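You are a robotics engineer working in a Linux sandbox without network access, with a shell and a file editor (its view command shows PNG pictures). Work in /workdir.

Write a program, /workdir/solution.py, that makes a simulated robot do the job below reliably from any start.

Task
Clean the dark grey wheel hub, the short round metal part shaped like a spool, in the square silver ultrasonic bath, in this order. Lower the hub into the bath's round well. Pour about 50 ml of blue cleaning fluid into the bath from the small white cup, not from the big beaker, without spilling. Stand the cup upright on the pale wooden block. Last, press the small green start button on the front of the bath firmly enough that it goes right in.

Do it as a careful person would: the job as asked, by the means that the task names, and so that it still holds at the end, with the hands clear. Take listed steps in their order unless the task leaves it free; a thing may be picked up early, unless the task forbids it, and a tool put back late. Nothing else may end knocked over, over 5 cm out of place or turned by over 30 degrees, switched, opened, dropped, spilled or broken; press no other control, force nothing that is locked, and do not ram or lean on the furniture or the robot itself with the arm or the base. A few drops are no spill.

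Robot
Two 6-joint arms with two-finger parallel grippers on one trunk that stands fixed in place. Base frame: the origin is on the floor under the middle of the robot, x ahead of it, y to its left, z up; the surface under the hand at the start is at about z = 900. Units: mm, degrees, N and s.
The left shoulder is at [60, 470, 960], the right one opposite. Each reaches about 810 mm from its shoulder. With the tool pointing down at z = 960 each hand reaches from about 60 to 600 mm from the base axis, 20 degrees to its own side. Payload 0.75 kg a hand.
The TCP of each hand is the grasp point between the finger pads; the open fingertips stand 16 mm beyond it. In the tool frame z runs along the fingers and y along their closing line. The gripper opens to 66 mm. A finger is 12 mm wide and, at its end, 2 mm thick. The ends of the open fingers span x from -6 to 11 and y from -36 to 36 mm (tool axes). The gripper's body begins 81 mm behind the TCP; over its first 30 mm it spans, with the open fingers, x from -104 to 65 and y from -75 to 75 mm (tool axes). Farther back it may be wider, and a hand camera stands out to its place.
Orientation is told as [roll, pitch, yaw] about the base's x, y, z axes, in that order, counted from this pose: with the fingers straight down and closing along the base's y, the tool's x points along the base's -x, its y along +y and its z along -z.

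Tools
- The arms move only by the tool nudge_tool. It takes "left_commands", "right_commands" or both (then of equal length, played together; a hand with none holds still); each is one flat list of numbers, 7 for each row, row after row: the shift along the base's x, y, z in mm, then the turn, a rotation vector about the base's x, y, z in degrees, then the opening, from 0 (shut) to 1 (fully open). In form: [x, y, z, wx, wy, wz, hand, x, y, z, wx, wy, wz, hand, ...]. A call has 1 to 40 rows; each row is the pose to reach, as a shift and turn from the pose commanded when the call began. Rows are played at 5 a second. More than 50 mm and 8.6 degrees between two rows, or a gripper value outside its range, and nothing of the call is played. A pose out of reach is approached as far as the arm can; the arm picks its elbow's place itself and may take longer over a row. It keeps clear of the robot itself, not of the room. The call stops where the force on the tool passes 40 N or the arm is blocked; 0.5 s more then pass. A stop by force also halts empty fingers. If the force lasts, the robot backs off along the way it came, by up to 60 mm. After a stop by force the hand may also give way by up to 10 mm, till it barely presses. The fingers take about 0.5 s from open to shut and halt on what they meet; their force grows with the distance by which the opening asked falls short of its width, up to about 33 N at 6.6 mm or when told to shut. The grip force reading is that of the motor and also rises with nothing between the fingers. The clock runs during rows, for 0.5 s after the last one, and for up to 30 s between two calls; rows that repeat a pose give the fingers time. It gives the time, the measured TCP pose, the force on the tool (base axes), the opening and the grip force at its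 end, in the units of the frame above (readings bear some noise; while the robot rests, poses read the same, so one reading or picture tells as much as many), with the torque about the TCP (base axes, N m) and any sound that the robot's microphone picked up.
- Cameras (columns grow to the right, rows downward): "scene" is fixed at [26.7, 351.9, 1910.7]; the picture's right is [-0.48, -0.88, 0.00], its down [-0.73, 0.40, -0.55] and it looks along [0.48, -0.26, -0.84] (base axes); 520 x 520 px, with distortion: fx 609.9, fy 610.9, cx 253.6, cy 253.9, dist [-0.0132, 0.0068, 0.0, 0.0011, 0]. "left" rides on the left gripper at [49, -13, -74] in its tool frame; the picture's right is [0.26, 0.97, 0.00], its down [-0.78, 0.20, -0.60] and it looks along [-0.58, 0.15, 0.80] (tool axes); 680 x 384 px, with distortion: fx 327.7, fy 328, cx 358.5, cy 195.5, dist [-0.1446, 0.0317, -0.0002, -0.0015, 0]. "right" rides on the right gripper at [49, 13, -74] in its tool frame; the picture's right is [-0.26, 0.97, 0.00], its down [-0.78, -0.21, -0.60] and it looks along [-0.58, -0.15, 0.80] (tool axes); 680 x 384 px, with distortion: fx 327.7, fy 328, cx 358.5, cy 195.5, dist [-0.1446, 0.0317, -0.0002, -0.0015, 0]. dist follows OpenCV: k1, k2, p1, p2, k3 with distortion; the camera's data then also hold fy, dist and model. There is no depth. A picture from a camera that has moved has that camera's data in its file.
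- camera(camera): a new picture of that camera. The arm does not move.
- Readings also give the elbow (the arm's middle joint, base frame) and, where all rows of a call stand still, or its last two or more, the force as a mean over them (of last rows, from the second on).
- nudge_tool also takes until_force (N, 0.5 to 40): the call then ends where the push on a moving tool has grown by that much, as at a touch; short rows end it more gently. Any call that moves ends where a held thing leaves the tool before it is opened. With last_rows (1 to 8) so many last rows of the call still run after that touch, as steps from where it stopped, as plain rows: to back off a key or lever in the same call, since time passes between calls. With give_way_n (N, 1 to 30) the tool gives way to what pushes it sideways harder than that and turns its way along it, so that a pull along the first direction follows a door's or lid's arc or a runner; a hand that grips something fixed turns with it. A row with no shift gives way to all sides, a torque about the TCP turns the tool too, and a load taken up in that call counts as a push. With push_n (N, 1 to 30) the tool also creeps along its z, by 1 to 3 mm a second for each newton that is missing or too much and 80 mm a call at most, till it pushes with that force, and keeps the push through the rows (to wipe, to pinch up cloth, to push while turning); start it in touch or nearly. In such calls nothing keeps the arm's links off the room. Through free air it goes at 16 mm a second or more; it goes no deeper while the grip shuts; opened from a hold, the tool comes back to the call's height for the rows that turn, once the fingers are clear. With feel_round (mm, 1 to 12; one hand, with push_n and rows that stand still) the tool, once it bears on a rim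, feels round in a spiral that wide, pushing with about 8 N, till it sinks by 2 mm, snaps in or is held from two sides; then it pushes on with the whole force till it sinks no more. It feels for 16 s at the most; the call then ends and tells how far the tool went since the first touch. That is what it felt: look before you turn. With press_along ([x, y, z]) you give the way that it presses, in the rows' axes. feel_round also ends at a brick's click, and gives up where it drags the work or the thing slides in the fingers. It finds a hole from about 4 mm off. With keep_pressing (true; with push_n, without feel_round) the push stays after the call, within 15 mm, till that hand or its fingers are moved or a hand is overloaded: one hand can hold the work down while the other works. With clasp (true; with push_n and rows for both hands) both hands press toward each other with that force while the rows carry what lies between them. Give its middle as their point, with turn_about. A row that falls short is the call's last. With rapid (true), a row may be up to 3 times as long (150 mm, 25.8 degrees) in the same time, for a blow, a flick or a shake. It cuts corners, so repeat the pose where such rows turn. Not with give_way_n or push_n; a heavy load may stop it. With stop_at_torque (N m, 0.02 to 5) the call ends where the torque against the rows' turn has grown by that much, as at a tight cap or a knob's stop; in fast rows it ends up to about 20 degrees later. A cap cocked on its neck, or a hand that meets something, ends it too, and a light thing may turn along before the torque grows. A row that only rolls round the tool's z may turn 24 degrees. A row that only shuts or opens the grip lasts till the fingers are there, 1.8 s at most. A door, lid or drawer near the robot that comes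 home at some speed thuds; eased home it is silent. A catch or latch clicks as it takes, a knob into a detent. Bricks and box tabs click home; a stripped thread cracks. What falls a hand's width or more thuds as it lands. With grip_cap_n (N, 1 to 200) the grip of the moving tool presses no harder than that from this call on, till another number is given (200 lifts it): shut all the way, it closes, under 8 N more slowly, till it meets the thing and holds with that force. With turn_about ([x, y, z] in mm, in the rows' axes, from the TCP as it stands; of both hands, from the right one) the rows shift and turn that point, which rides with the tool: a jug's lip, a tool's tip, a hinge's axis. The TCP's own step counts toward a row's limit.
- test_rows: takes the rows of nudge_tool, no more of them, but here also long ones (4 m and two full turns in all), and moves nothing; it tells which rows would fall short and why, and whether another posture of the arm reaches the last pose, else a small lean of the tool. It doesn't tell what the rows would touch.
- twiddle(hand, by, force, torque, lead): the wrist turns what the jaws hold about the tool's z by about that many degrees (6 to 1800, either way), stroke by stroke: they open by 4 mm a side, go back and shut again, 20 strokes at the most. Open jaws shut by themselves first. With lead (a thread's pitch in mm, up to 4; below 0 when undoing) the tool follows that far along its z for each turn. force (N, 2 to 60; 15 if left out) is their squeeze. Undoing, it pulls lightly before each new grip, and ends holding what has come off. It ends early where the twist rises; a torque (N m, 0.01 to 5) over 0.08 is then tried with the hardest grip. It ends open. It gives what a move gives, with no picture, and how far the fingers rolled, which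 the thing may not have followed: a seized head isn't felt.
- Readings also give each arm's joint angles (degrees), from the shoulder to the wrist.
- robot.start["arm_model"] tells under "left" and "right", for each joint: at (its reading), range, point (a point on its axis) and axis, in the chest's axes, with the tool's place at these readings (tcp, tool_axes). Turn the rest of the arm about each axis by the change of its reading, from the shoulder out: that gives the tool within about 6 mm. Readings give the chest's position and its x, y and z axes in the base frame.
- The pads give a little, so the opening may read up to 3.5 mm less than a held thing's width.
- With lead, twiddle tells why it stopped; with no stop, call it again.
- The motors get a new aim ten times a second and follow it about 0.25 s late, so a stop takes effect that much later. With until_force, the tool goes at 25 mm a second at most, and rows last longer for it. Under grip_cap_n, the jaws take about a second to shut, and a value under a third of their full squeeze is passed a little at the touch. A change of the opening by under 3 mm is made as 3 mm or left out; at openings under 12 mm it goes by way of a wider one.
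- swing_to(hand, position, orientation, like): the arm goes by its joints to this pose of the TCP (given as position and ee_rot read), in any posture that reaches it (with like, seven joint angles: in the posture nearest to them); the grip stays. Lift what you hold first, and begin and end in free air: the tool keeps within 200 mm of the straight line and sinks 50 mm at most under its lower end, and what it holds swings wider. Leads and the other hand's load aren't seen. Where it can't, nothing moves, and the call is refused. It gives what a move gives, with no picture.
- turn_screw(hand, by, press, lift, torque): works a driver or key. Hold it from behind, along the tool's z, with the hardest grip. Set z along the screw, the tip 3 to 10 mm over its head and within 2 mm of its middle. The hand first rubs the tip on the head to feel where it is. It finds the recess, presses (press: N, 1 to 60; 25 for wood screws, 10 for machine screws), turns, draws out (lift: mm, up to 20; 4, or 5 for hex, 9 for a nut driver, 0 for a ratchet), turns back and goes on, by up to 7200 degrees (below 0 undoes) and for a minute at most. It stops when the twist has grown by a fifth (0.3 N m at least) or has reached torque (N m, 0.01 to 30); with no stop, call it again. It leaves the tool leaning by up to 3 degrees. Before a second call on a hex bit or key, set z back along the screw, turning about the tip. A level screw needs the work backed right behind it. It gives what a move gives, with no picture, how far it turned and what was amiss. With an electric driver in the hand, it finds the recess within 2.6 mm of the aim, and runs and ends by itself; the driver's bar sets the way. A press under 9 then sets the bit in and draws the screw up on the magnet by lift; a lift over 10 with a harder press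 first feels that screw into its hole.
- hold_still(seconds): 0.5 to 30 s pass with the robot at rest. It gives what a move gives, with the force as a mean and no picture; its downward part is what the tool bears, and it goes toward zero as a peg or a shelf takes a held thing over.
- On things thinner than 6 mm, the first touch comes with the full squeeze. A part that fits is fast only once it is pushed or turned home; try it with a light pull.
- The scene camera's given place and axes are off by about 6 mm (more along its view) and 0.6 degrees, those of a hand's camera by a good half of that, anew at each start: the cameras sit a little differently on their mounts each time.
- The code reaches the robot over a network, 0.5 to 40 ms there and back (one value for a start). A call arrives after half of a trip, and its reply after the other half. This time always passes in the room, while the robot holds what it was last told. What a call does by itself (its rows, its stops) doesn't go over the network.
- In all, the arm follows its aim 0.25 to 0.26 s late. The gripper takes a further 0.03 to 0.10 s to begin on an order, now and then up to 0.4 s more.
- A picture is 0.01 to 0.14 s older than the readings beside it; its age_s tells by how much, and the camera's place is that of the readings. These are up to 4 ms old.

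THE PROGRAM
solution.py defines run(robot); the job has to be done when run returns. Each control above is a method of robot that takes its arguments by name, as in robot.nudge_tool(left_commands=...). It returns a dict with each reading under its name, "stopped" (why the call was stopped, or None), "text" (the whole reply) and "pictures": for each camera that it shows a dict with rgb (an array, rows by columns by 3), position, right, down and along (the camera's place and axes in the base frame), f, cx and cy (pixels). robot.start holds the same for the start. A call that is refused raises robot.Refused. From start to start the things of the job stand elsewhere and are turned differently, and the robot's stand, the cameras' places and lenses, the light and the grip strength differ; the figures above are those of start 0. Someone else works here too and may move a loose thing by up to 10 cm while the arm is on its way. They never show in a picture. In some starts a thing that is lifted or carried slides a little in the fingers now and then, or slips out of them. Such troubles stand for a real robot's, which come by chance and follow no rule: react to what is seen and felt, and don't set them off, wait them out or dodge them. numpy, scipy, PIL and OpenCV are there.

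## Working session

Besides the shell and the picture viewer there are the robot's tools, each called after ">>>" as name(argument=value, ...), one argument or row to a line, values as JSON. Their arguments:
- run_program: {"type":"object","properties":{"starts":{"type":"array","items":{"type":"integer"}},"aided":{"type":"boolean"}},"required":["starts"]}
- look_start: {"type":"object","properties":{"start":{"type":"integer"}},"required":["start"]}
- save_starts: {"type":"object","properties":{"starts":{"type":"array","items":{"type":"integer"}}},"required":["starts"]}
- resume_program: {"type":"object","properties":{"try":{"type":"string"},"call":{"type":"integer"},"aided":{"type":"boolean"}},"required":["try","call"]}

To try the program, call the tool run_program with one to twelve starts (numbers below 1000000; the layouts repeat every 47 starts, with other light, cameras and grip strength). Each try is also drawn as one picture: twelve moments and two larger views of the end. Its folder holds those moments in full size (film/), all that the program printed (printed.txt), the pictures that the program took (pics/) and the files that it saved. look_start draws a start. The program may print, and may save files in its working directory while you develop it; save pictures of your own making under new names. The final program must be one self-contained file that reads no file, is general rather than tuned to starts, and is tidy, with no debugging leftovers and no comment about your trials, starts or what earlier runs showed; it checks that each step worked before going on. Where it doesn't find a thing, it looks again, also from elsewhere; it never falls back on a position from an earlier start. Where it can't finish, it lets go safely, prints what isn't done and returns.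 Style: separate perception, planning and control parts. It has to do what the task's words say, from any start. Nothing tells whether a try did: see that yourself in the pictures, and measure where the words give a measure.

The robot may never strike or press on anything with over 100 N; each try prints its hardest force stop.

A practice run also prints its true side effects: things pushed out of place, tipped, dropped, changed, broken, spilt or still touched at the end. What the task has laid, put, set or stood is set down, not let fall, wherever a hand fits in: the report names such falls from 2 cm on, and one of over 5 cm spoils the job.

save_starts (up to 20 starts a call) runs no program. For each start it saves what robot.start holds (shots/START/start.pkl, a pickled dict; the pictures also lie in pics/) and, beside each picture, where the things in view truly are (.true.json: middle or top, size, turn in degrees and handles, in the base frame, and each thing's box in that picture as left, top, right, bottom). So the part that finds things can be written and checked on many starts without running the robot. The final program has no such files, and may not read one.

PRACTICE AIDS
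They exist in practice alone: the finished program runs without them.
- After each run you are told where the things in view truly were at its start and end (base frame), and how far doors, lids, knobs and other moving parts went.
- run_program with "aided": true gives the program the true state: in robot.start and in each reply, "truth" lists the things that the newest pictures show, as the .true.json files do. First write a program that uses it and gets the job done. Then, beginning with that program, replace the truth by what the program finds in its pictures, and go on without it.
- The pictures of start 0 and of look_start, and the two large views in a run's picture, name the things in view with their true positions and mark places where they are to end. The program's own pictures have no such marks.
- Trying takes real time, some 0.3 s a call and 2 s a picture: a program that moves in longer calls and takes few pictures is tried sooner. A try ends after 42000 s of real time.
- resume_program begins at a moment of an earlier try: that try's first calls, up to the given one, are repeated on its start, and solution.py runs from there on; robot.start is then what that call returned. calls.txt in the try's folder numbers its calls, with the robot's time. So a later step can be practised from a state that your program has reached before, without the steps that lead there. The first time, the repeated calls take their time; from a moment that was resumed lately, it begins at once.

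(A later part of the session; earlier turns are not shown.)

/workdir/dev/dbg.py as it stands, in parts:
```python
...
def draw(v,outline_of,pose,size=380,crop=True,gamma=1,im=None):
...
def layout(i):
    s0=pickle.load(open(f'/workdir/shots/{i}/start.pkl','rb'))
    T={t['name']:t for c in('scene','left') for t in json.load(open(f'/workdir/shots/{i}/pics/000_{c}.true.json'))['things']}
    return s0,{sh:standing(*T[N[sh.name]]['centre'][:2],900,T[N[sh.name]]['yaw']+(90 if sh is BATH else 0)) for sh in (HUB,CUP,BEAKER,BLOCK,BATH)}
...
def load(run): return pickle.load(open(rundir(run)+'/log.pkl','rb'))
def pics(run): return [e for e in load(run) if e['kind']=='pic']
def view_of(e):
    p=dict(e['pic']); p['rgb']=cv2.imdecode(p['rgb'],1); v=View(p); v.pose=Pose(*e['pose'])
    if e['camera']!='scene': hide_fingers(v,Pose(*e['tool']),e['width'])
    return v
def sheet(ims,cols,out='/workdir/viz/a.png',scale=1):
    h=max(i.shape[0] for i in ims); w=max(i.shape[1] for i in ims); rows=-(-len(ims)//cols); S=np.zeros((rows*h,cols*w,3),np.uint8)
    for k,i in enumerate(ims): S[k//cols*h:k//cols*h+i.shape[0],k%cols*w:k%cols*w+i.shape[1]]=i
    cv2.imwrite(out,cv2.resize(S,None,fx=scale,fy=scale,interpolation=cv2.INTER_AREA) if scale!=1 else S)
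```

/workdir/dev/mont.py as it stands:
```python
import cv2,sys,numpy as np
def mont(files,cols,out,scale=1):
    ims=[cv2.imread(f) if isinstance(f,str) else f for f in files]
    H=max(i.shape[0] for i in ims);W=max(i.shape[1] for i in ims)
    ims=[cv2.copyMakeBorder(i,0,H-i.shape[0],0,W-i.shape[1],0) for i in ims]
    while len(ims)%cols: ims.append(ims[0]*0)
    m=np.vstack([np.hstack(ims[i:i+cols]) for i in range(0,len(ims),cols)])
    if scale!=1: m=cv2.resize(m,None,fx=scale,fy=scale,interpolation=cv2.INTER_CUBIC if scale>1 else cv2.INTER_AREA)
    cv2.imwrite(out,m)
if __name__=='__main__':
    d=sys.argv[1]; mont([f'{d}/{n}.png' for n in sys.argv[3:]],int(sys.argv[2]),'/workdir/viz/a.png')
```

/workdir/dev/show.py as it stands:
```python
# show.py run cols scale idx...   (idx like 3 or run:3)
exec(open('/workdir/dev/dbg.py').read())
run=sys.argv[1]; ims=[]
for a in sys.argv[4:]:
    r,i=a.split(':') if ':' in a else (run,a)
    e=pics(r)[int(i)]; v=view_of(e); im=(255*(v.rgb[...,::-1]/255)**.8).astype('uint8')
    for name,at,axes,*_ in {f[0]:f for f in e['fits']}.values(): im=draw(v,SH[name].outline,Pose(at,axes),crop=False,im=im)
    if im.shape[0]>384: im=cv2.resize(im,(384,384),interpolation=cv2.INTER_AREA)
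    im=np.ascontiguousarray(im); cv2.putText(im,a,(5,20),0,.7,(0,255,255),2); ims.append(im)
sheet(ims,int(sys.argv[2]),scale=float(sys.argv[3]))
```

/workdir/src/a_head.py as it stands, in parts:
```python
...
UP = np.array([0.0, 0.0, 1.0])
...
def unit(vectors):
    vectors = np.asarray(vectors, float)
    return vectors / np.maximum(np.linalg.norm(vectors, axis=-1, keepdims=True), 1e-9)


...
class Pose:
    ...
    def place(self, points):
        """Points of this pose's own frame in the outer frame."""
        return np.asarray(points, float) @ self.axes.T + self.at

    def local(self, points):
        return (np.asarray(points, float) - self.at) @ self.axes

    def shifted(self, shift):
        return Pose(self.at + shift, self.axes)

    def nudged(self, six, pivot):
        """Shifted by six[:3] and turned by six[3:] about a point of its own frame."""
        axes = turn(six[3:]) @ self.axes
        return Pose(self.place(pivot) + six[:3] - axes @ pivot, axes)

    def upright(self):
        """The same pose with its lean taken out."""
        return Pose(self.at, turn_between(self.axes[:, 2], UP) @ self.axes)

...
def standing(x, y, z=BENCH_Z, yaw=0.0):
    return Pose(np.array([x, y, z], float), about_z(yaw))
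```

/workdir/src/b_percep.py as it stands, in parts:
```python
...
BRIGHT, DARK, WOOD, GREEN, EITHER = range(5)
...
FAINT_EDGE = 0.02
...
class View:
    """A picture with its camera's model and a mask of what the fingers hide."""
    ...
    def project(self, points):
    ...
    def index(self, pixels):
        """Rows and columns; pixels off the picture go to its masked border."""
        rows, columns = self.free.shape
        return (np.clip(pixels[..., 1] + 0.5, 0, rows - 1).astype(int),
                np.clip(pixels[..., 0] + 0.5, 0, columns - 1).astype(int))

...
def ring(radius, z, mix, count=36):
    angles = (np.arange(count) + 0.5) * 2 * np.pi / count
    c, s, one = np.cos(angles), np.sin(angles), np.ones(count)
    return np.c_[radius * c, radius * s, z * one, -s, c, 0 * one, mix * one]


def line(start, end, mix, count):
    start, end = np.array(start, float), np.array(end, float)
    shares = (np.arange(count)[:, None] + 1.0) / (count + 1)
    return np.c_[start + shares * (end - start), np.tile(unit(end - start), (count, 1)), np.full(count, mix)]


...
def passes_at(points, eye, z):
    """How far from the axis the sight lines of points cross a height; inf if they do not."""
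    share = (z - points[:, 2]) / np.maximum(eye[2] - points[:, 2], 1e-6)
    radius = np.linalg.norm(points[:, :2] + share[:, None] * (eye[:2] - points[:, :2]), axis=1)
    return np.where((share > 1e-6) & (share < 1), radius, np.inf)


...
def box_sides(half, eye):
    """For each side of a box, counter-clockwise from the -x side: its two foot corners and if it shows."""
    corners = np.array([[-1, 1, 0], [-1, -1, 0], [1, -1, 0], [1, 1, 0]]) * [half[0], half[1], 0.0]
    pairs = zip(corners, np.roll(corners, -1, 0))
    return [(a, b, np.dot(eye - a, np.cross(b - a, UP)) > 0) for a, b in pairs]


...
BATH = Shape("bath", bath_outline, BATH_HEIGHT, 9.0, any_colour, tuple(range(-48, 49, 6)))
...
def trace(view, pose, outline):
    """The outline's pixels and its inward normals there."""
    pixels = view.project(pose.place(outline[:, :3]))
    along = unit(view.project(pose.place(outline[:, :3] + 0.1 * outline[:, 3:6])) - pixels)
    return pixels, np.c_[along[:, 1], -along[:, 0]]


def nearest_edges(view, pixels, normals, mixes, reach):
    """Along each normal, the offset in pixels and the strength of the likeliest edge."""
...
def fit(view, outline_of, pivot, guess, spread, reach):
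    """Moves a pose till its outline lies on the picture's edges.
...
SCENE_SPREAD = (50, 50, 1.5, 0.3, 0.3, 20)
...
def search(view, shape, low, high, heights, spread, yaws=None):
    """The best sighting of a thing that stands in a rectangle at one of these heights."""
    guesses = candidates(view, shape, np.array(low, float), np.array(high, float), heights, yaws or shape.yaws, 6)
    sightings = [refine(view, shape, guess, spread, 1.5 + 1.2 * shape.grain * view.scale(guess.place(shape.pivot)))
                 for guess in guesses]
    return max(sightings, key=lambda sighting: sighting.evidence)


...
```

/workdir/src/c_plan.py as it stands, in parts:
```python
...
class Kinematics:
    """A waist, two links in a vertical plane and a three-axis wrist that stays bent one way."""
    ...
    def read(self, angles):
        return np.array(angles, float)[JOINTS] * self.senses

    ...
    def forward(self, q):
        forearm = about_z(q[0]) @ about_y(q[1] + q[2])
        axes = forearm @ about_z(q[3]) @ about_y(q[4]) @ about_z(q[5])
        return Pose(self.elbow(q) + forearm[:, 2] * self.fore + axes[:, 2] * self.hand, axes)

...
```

View /workdir/viz/a.png

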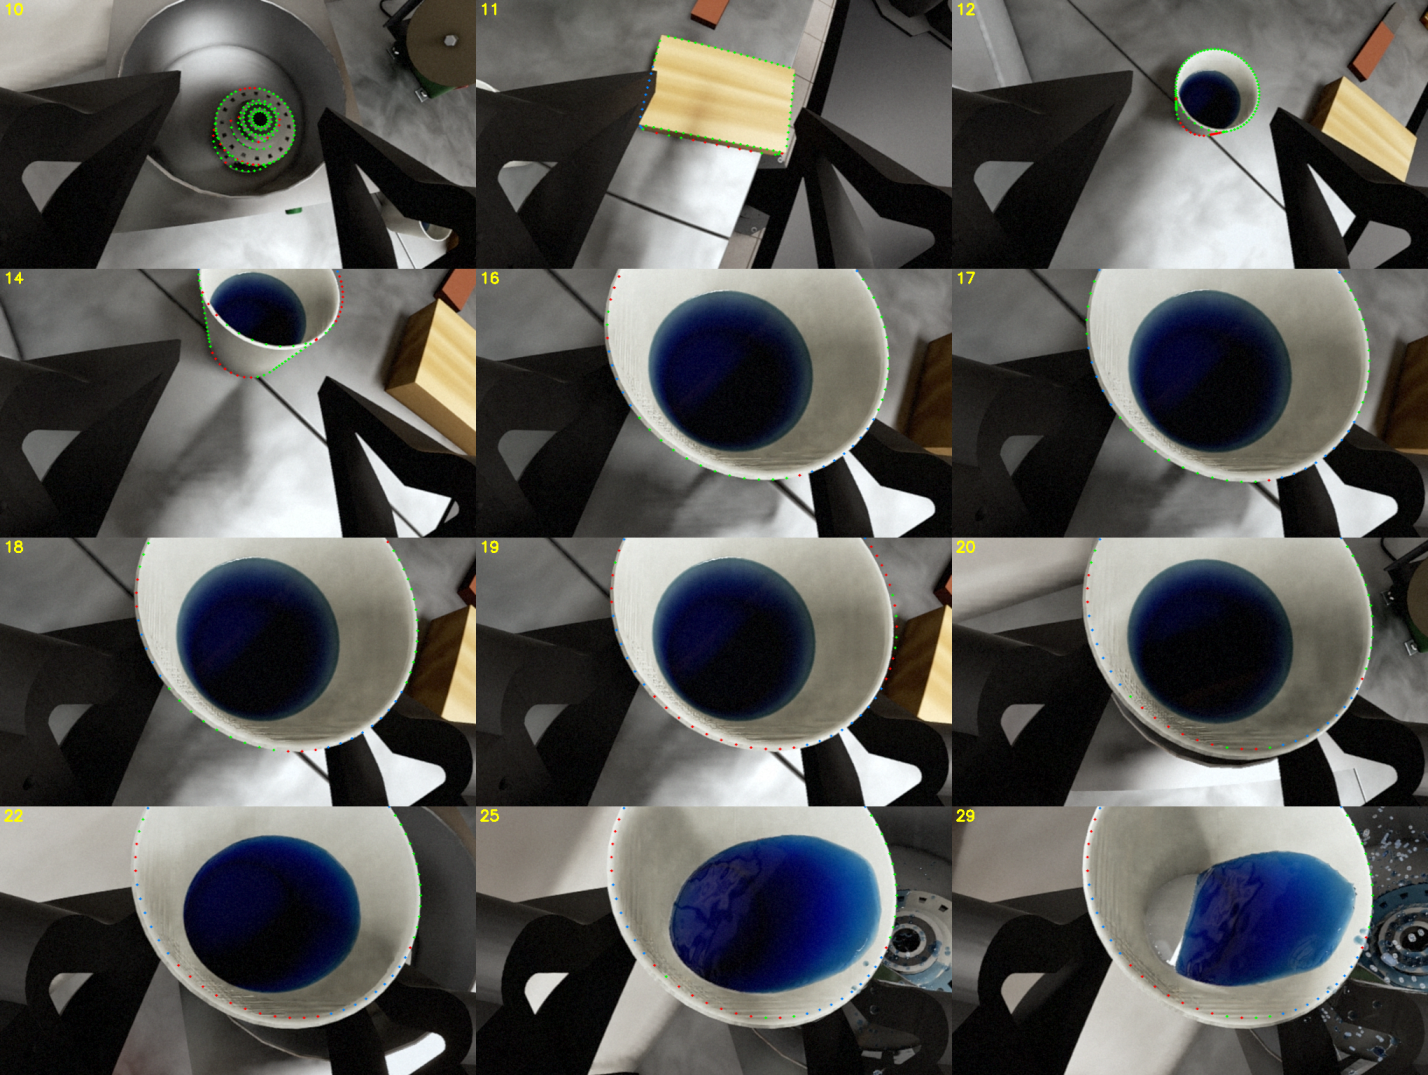

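```bash
cd /workdir && cat > /tmp/z.py <<'E'
exec(open('/workdir/dev/dbg.py').read())
P=pics(7); ims=[]
for i in (24,26,28,31):
    v=view_of(P[i]); ims.append((255*(v.rgb[...,::-1]/255)**.7).astype('uint8'))
for i in (21,30):
    v=view_of(P[i]); ims.append(cv2.resize((255*(v.rgb[130:340,0:300,::-1]/255)**.7).astype('uint8'),None,fx=1.82,fy=1.82,interpolation=cv2.INTER_CUBIC))
sheet(ims,2)
L=load(7)
for e in L:
    if e['kind']=='move' and 108<e['reply']['t']<150:
        K=Kinematics(layout(0)[0],'left'); T=K.forward(e['q']+e['offsets']); r=e['reply']
        print(r['t'],len(e['cmd']),T.at.round(0),e['q'],(e['cmd'][-1]-e['q']).round(1),r['left_force'],r.get('left_mean force'))
E
python3 /tmp/z.py; grep -n -i spil -r runs/007_start0/*.txt | head
```

```text
109.5 29 [ 554.  208. 1117.] [ -21.6   14.    72.   -24.4   54.2 -147.2] [ 0.1 -2.8  0.3 -0.3 -0.7  0.2] [20.0, -8.5, 6.7] None
115.7 28 [ 712.  315. 1091.] [  -8.4   43.6   28.5  -20.4   65.6 -153.9] [-0.1 -2.5 -0.1 -0.3 -0.4 -0.1] [29.4, -3.6, 9.3] None
119.6 28 [ 729.  323. 1076.] [  -9.3   42.6   34.6  -14.7   56.1 -133.1] [ -0.5  -6.5   8.7  -0.7 -13.5  17.1] [-27.4, 3.9, -12.8] None
125.2 25 [ 743.  321. 1075.] [  -9.6   39.1   45.9  -16.9   39.2 -111.2] [ 0.  -3.8 -0.1  0.3 -0.3  0.3] [34.8, -6.3, 6.9] None
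128.5 6 [ 743.  321. 1092.] [  -9.8   37.3   47.5  -16.8   36.4 -107.4] [-0.1 -3.9  0.2 -0.6 -0.4  1. ] [34.9, -3.8, 6.9] None
131.6 5 [ 742.  321. 1091.] [  -9.6   36.3   50.5  -19.7   33.1 -101.7] [ 0.1 -3.5 -0.6 -0.3  0.   0.7] [29.4, -3.0, 4.3] None
134.8 5 [ 745.  319. 1095.] [ -9.6  36.3  50.8 -21.4  31.2 -97.4] [ 0.  -3.5 -0.1 -0.8 -0.4  1.1] [28.9, -4.4, 5.3] None
137.9 5 [ 745.  317. 1094.] [ -9.6  35.9  52.7 -24.8  28.4 -91.3] [ 0.1 -3.5 -0.4 -0.6 -0.1  0.9] [32.9, -5.5, 4.6] None
141.0 5 [ 746.  316. 1099.] [ -9.5  35.4  53.8 -28.4  26.2 -85.2] [ 0.2 -3.4 -0.6 -0.3  0.2  0.5] [27.5, -4.6, 2.7] None
144.1 5 [ 747.  315. 1102.] [ -9.3  35.3  54.3 -31.9  25.  -79.2] [ 0.2 -3.4 -0.3 -0.9 -0.2  1.1] [22.1, -2.5, -0.4] None
```

View /workdir/viz/a.png

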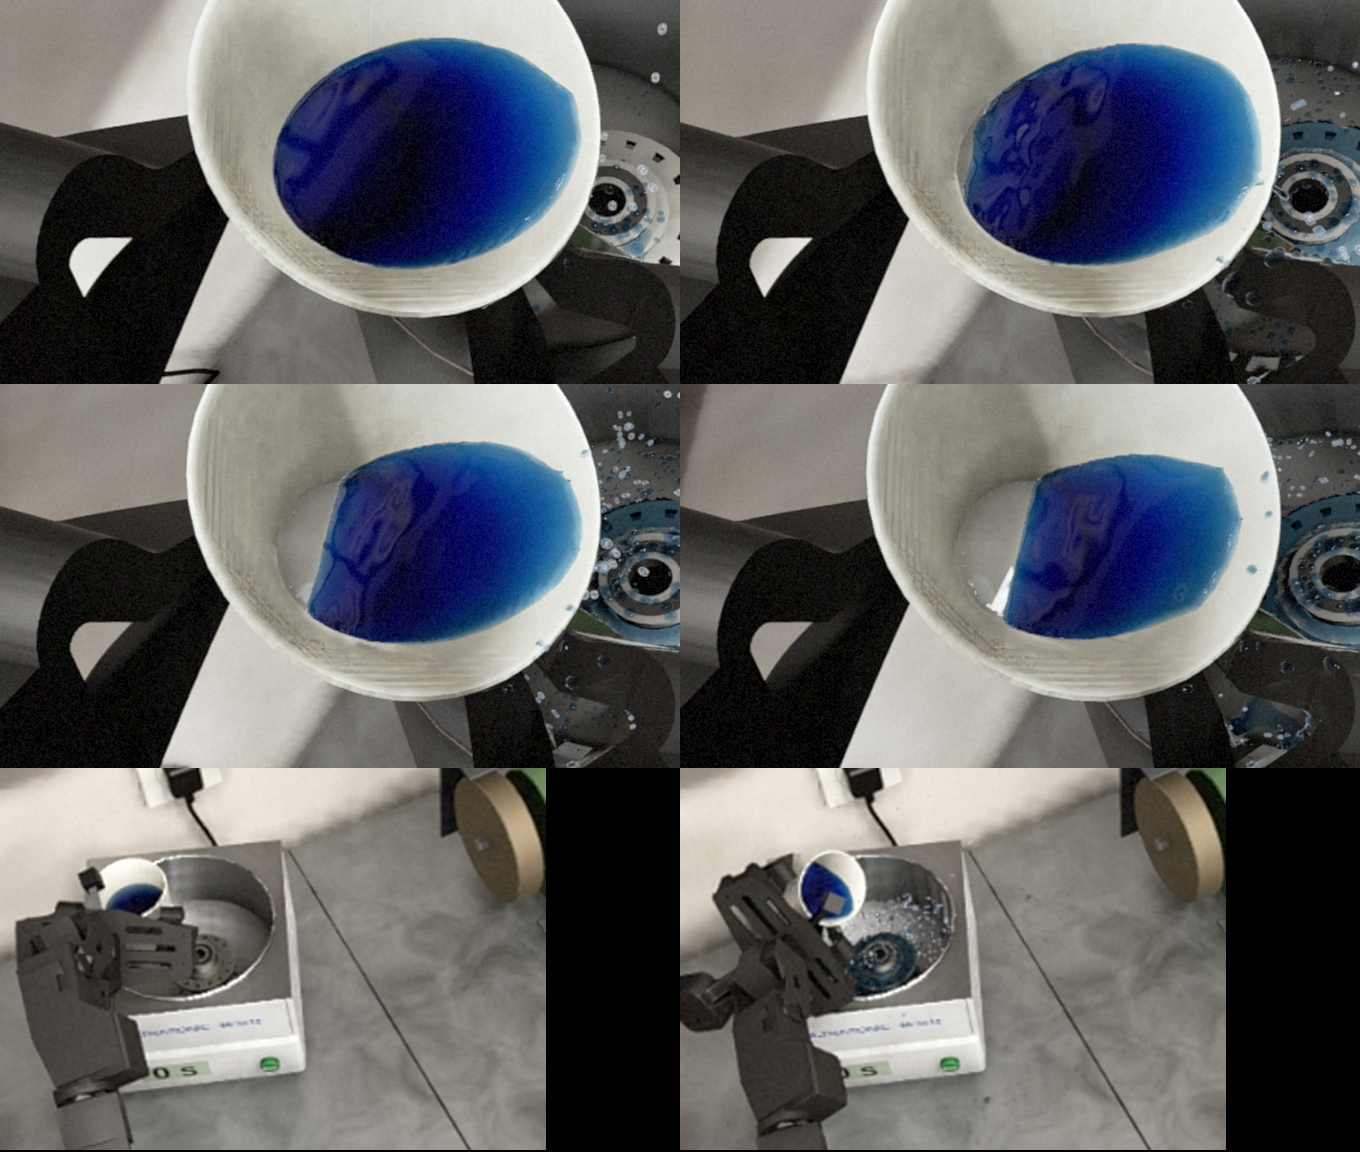

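View /workdir/runs/007_start0/film.png

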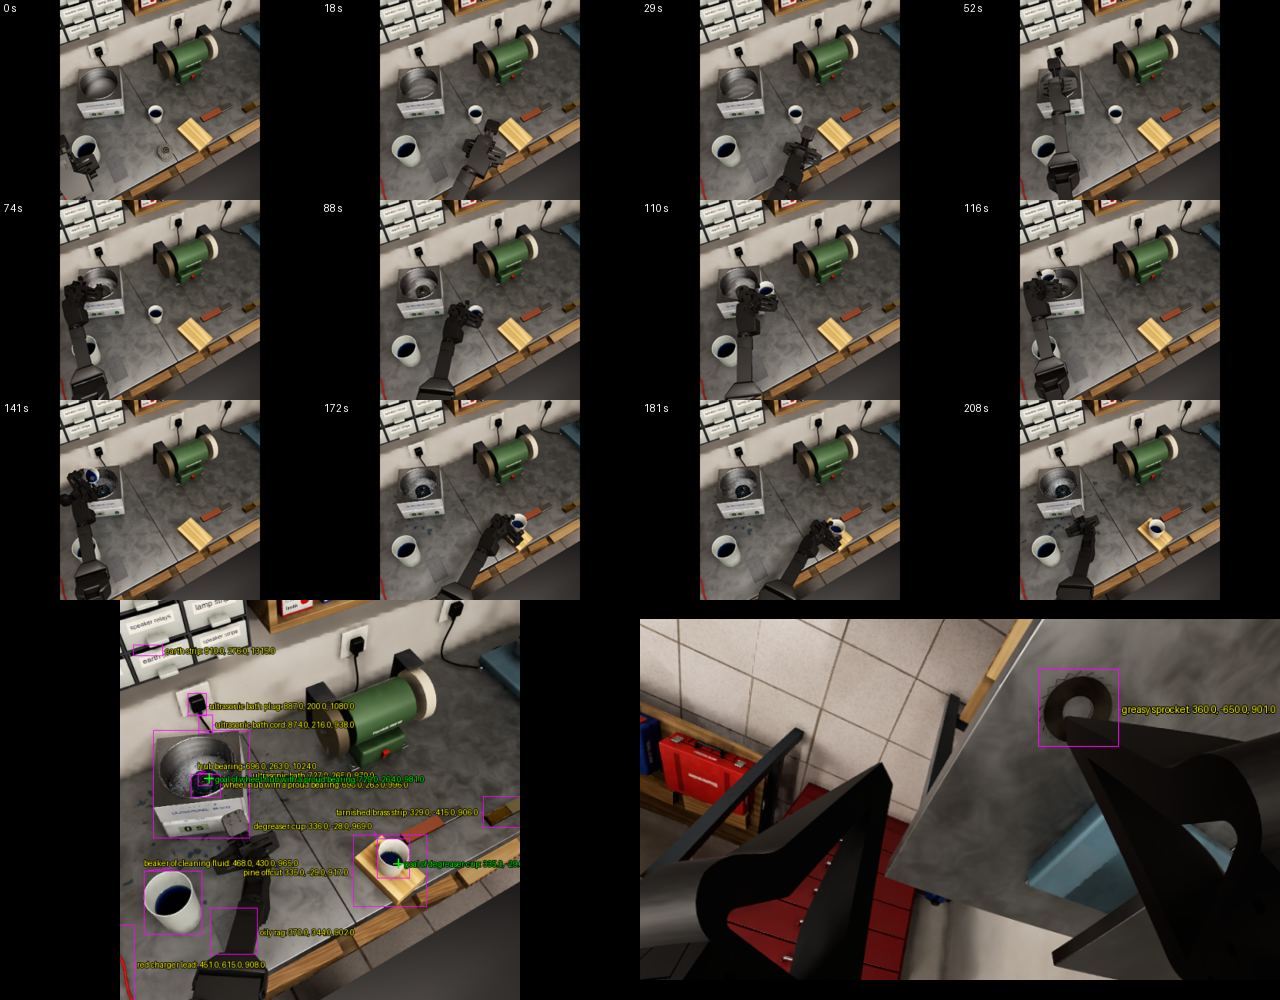

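```bash
cd /workdir && python3 dev/show.py 7 2 1.1 9 37 38 39 40 35
```

```text
(no output)
```

View /workdir/viz/a.png

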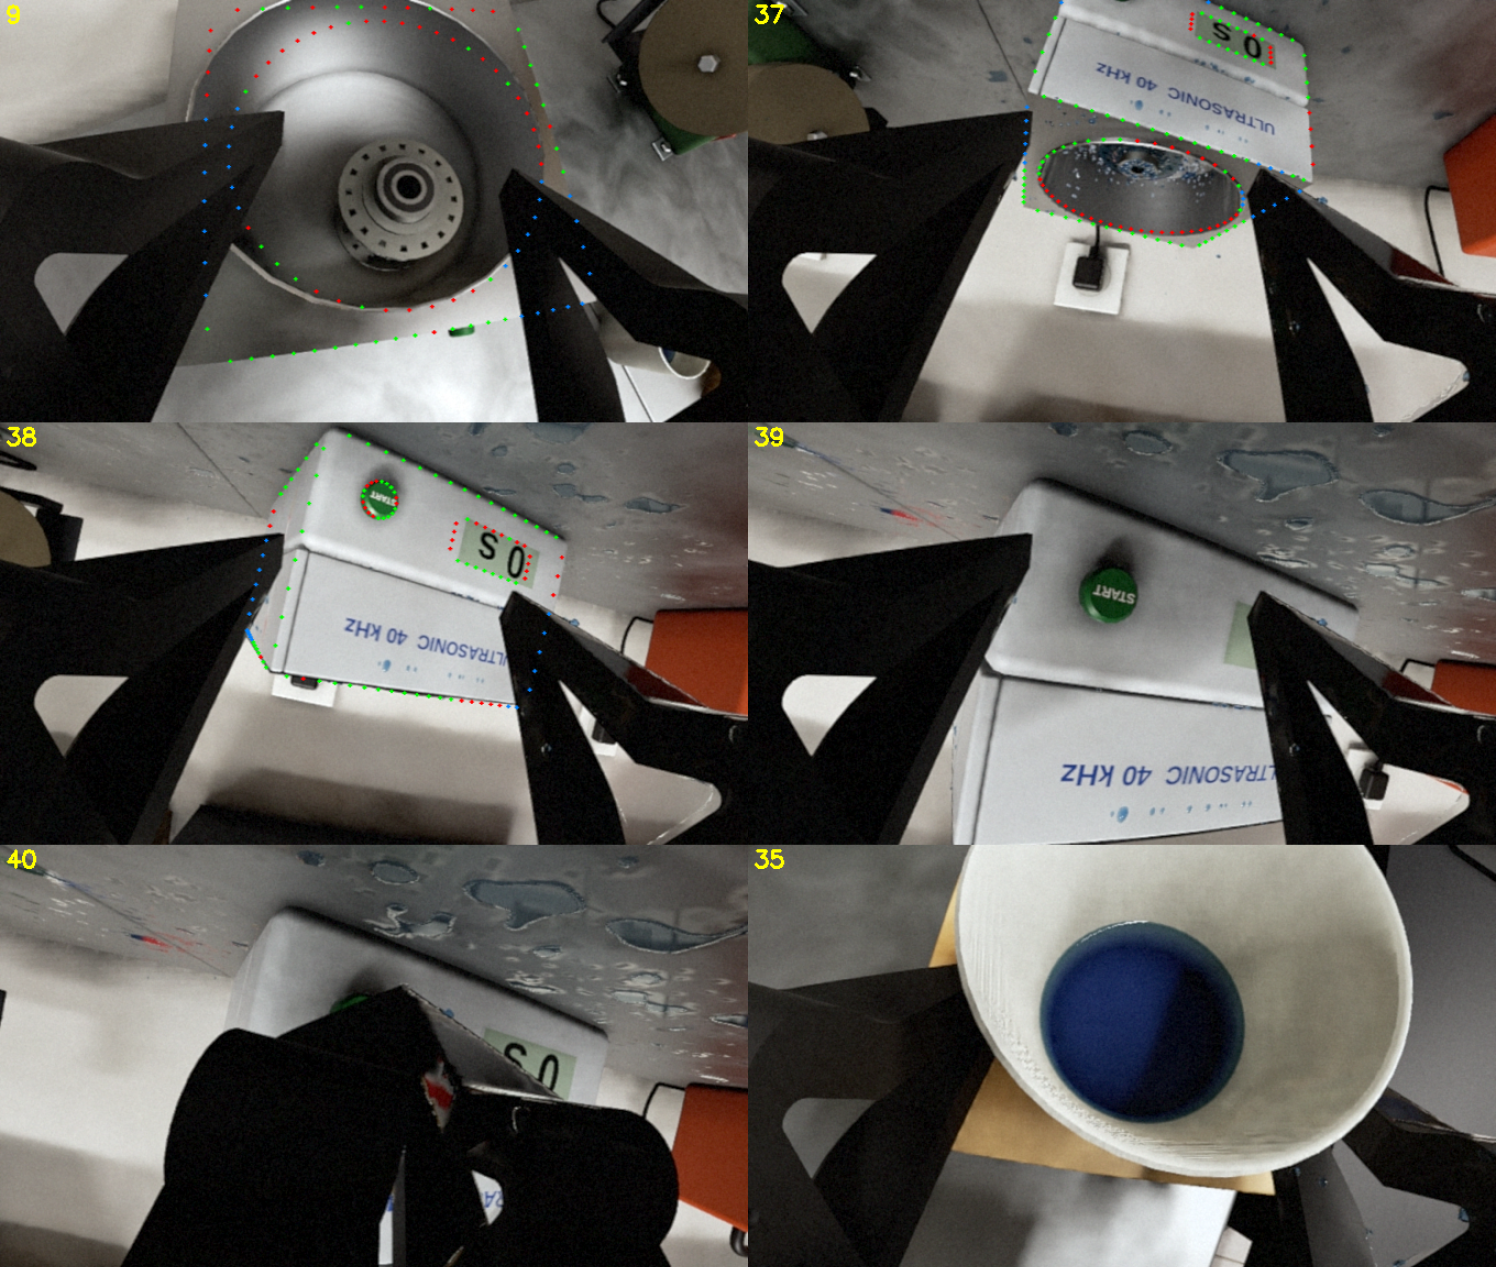

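```bash
cd /workdir && cat > dev/cal_bath.py <<'E'
exec(open('/workdir/dev/dbg.py').read())
names=['ax','ayl','ayr','ab','top','rx','R','Rz','fR','fz','d0','d1','dz0','dz1','bx','by','bz','bR','round']
x0=np.array([98,98,98,98,140,0,87,140,86,74,-5,65,21,49,-112,-65,35,10,6.])
sig=np.array([3,3,3,3,.3,3,3,2,3,1,5,5,3,3,3,2,2,2,3.])
def rounded(edge,eye,r):
    out=unit(np.cross(eye-edge[:,:3],edge[:,3:6])); e=edge.copy(); e[:,:3]-=r*out; return e
def outline(x,eye,keep=None):
    d=dict(zip(names,x)); E=[]; lab=[]
    c=np.array([[-d['ax'],d['ayl'],0],[-d['ax'],-d['ayr'],0],[d['ab'],-d['ayr'],0],[d['ab'],d['ayl'],0]]); top=UP*d['top']
    sides=box_sides((100,100),eye); above=eye[2]>150; r=d['round']; inner=box_sides((100-r,100-r),eye)
    def add(e,l): E.append(e); lab.extend([l]*len(e))
    if above:
        add(ring(d['R'],d['Rz'],EITHER,48)+[d['rx'],0,0,0,0,0,0],'ring')
        f0=ring(86,74,EITHER,36); f=ring(d['fR'],d['fz'],EITHER,36)+[d['rx'],0,0,0,0,0,0]; add(f[passes_at(f0,eye,140)<84],'floor')
    for k,(a,b,shows) in enumerate(sides):
        if shows or above: add(line(c[k]+top,c[(k+1)%4]+top,EITHER,16),'top%d'%k)
        if shows: add(rounded(line(inner[k][0]+r*UP,inner[k][1]+r*UP,BRIGHT,12),eye,r),'foot%d'%k)
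        if shows or sides[k-1][2]: add(line(c[k]+72*UP,c[k]+top,EITHER,5),'post%d'%k)
        if shows!=sides[k-1][2]:
            p,q=inner[k][0]+r*UP,inner[k][0]+(70-r)*UP
            add(rounded(line(q,p,EITHER,5) if shows else line(p,q,EITHER,5),eye,r),'low%d'%k)
    if sides[0][2]:
        co=[(-100.3,y,z) for y,z in ((d['d1'],d['dz0']),(d['d0'],d['dz0']),(d['d0'],d['dz1']),(d['d1'],d['dz1']))]
        for k in range(4): add(line(co[k-1],co[k],GREEN,8 if k%2 else 4),'disp%d'%k)
        flat=ring(d['bR'],0,GREEN,20); axes=np.array([[0,-1.,0],[0,0,1],[-1,0,0]]); b=np.c_[flat[:,:3]@axes+[d['bx'],d['by'],d['bz']],flat[:,3:6]@axes,flat[:,6]]
        away=((eye-[-111,-65,35])*(ring(10,0,0,20)[:,:3]@axes)).sum(1)<0
        add(b[away],'btn')
    return np.vstack(E),np.array(lab)
V=[]
for r,i in [(6,1),(7,1),(7,37),(7,38),(7,39),(7,9),(7,0)]:
    P=pics(r); e=P[i]; v=view_of(e)
    if (r,i)==(7,39): f=P[38]['fits'][-1]; pose=Pose(np.array([740.9,273.1,902.2]),f[2]).upright()
    elif (r,i)==(7,9): f=e['fits'][0]; pose=Pose(f[1],f[2])
    else: f=[f for f in e['fits'] if f[0]=='bath'][-1]; pose=Pose(f[1],f[2])
    V.append([v,pose])
for i in (3,7,12,18,25,33):
    s0,th=layout(i); v=View(s0['pictures']['scene']); V.append([v,search(v,BATH,th[BATH].at[:2]-50,th[BATH].at[:2]+50,[900],SCENE_SPREAD).pose])
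x=x0.copy()
for it in range(7):
    D=[]
    for w in V:
        v,pose=w; s=fit(v,lambda eye:outline(x,eye)[0],BATH.pivot,pose,(9,9,9,2,2,3),12 if it==0 else 3); w[1]=pose=s.pose
        eye=pose.local(v.pose.at); o,lab=outline(x,eye); px,n=trace(v,pose,o); off,st=nearest_edges(v,px,n,o[:,6].astype(int),4 if it<3 else 2.5)
        ok=v.shows(px)&(st>FAINT_EDGE); D.append((v,pose,eye,px+off[:,None]*n,n,ok,lab,s.support))
    def res(z):
        out=[(z[:len(x)]-x0)/sig*.5]
        for k,(v,pose,eye,tg,n,ok,lab,_) in enumerate(D):
            o=outline(z[:len(x)],eye)[0]; p=pose.nudged(z[len(x)+6*k:len(x)+6*k+6],BATH.pivot)
            out.append(((v.project(p.place(o[:,:3]))-tg)*n).sum(1)[ok])
        return np.concatenate(out)
    z=least_squares(res,np.r_[x,np.zeros(6*len(V))],loss='cauchy',f_scale=.7,max_nfev=6).x; x=z[:len(x)]
    for k,w in enumerate(V): w[1]=w[1].nudged(z[len(x)+6*k:len(x)+6*k+6],BATH.pivot)
print(dict(zip(names,x.round(1).tolist()))); print([round(d[-1],2) for d in D])
for v,p in V[:7]: print(p.at.round(1),round(p.lean,1))
sheet([draw(v,lambda eye:outline(x,eye)[0],p,size=500,gamma=.7) for v,p in V[1:7]],3)
o=[]
for i in range(40):
    T={t['name']:t for t in json.load(open(f'/workdir/shots/{i}/pics/000_scene.true.json'))['things']}
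    try: b=T['ultrasonic bath']; o.append(standing(*b['centre'][:2],900,b['yaw']+90).local(T['ultrasonic bath start button']['handles'][0]))
    except KeyError: pass
print(np.mean(o,0),np.std(o,0))
E
python3 dev/cal_bath.py
```

```text
{'ax': 94.5, 'ayl': 100.8, 'ayr': 100.3, 'ab': 104.9, 'top': 134.9, 'rx': 5.5, 'R': 87.9, 'Rz': 138.6, 'fR': 81.8, 'fz': 70.9, 'd0': -4.2, 'd1': 66.3, 'dz0': 18.8, 'dz1': 47.2, 'bx': -106.5, 'by': -64.9, 'bz': 30.9, 'bR': 9.3, 'round': 4.6}
[0.94, 0.94, 0.92, 0.93, 0.82, 0.41, 0.93, 0.91, 0.82, 0.77, 0.93, 0.84, 0.86]
[714.4 259.6 889.1] 2.3
[712.5 258.5 891.2] 2.2
[724.6 272.1 896.4] 1.0
[732.8 276.5 903.3] 0.8
[734.2 274.4 905.7] 1.1
[725.5 255.2 898.6] 5.0
[737.1 280.7 890.8] 0.6
[-110.80247004  -65.19471831   35.        ] [0.56869291 0.68648361 0.        ]
```

View /workdir/viz/a.png

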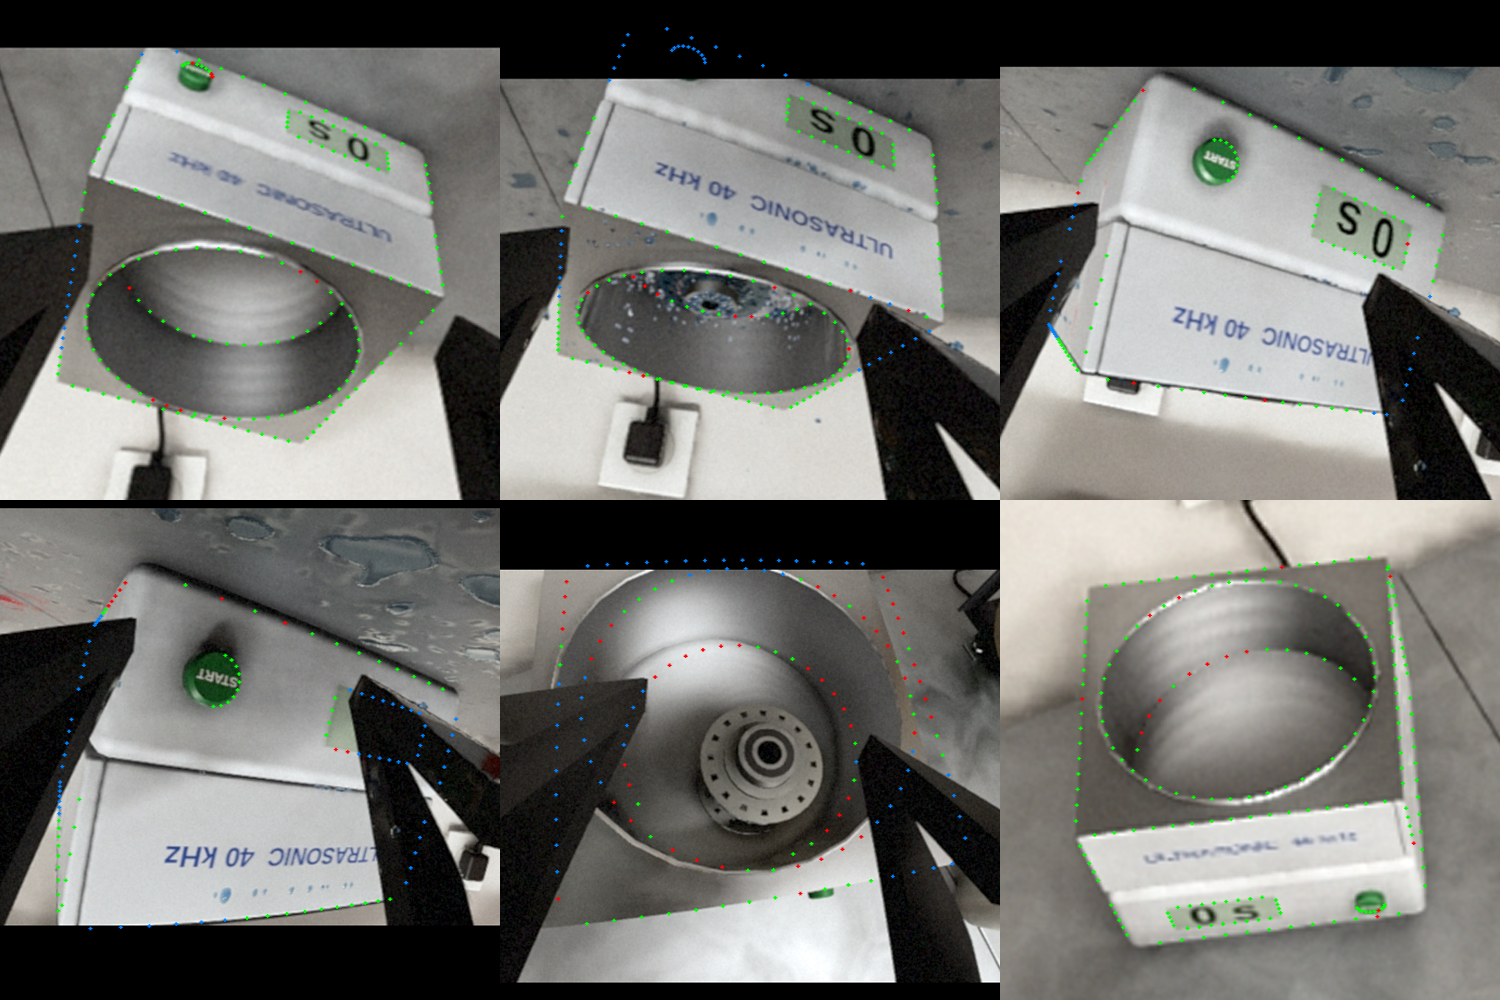

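```bash
cd /workdir && python3 - <<'E'
s=open('dev/cal_bath.py').read()
s=s.replace("names=['ax','ayl','ayr','ab','top','rx','R','Rz','fR','fz','d0','d1','dz0','dz1','bx','by','bz','bR','round']","names=['half','low','footz','dx','top','R','Rz','fR','fz','d0','d1','dz0','dz1','bx','by','bz','bR','round']")
s=s.replace("x0=np.array([98,98,98,98,140,0,87,140,86,74,-5,65,21,49,-112,-65,35,10,6.])","x0=np.array([100,100,2,-104,139,88,142,82,74,-5,65,22,50,-112,-65,35,9.5,5.])")
s=s.replace("sig=np.array([3,3,3,3,.3,3,3,2,3,1,5,5,3,3,3,2,2,2,3.])","sig=np.array([.01,3,3,5,3,3,3,3,3,5,5,3,3,3,2,.01,2,3.])")
s=s.replace("d=dict(zip(names,x));","d=dict(zip(names,x)); d.update(ax=d['half'],ayl=d['half'],ayr=d['half'],ab=d['half'],rx=0);")
s=s.replace("inner=box_sides((100-r,100-r),eye)","inner=box_sides((d['low']-r,d['low']-r),eye)").replace("line(inner[k][0]+r*UP,inner[k][1]+r*UP,BRIGHT,12)","line(inner[k][0]+(r+d['footz'])*UP,inner[k][1]+(r+d['footz'])*UP,BRIGHT,12)").replace("co=[(-100.3,y,z)","co=[(d['dx'],y,z)")
s=s.replace("x=x0.copy()\n","""x=x0.copy()
rng=np.random.default_rng(0)
for w in V:
    v,pose=w; pose=pose.shifted(pose.axes@[3,0,-3])
    w[1]=max((fit(v,lambda eye:outline(x,eye)[0],BATH.pivot,pose.nudged(rng.normal(0,1,6)*[6,6,6,1,1,1],BATH.pivot),(20,20,20,2,2,3),16) for _ in range(15)),key=lambda s:s.support).pose
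""").replace("12 if it==0 else 3","3")
s=s[:s.index("o=[]\nfor i in range(40)")]
open('dev/cal_bath.py','w').write(s)
E
python3 dev/cal_bath.py
```

```text
{'half': 100.0, 'low': 98.3, 'footz': 4.9, 'dx': -105.1, 'top': 138.3, 'R': 87.7, 'Rz': 141.8, 'fR': 82.0, 'fz': 74.6, 'd0': -4.4, 'd1': 65.8, 'dz0': 22.5, 'dz1': 50.7, 'bx': -111.4, 'by': -64.7, 'bz': 35.0, 'bR': 9.3, 'round': -7.2}
[0.87, 0.88, 0.89, 0.93, 0.87, 0.71, 0.88, 0.87, 0.84, 0.77, 0.94, 0.85, 0.8]
[717.2 258.1 886.7] 2.5
[715.7 256.9 888.7] 2.5
[728.  270.6 893.6] 1.2
[737.2 275.7 900.9] 0.8
[738.3 273.8 901.2] 1.4
[736.1 273.1 900.6] 0.8
[737.5 279.3 891.7] 0.4
```

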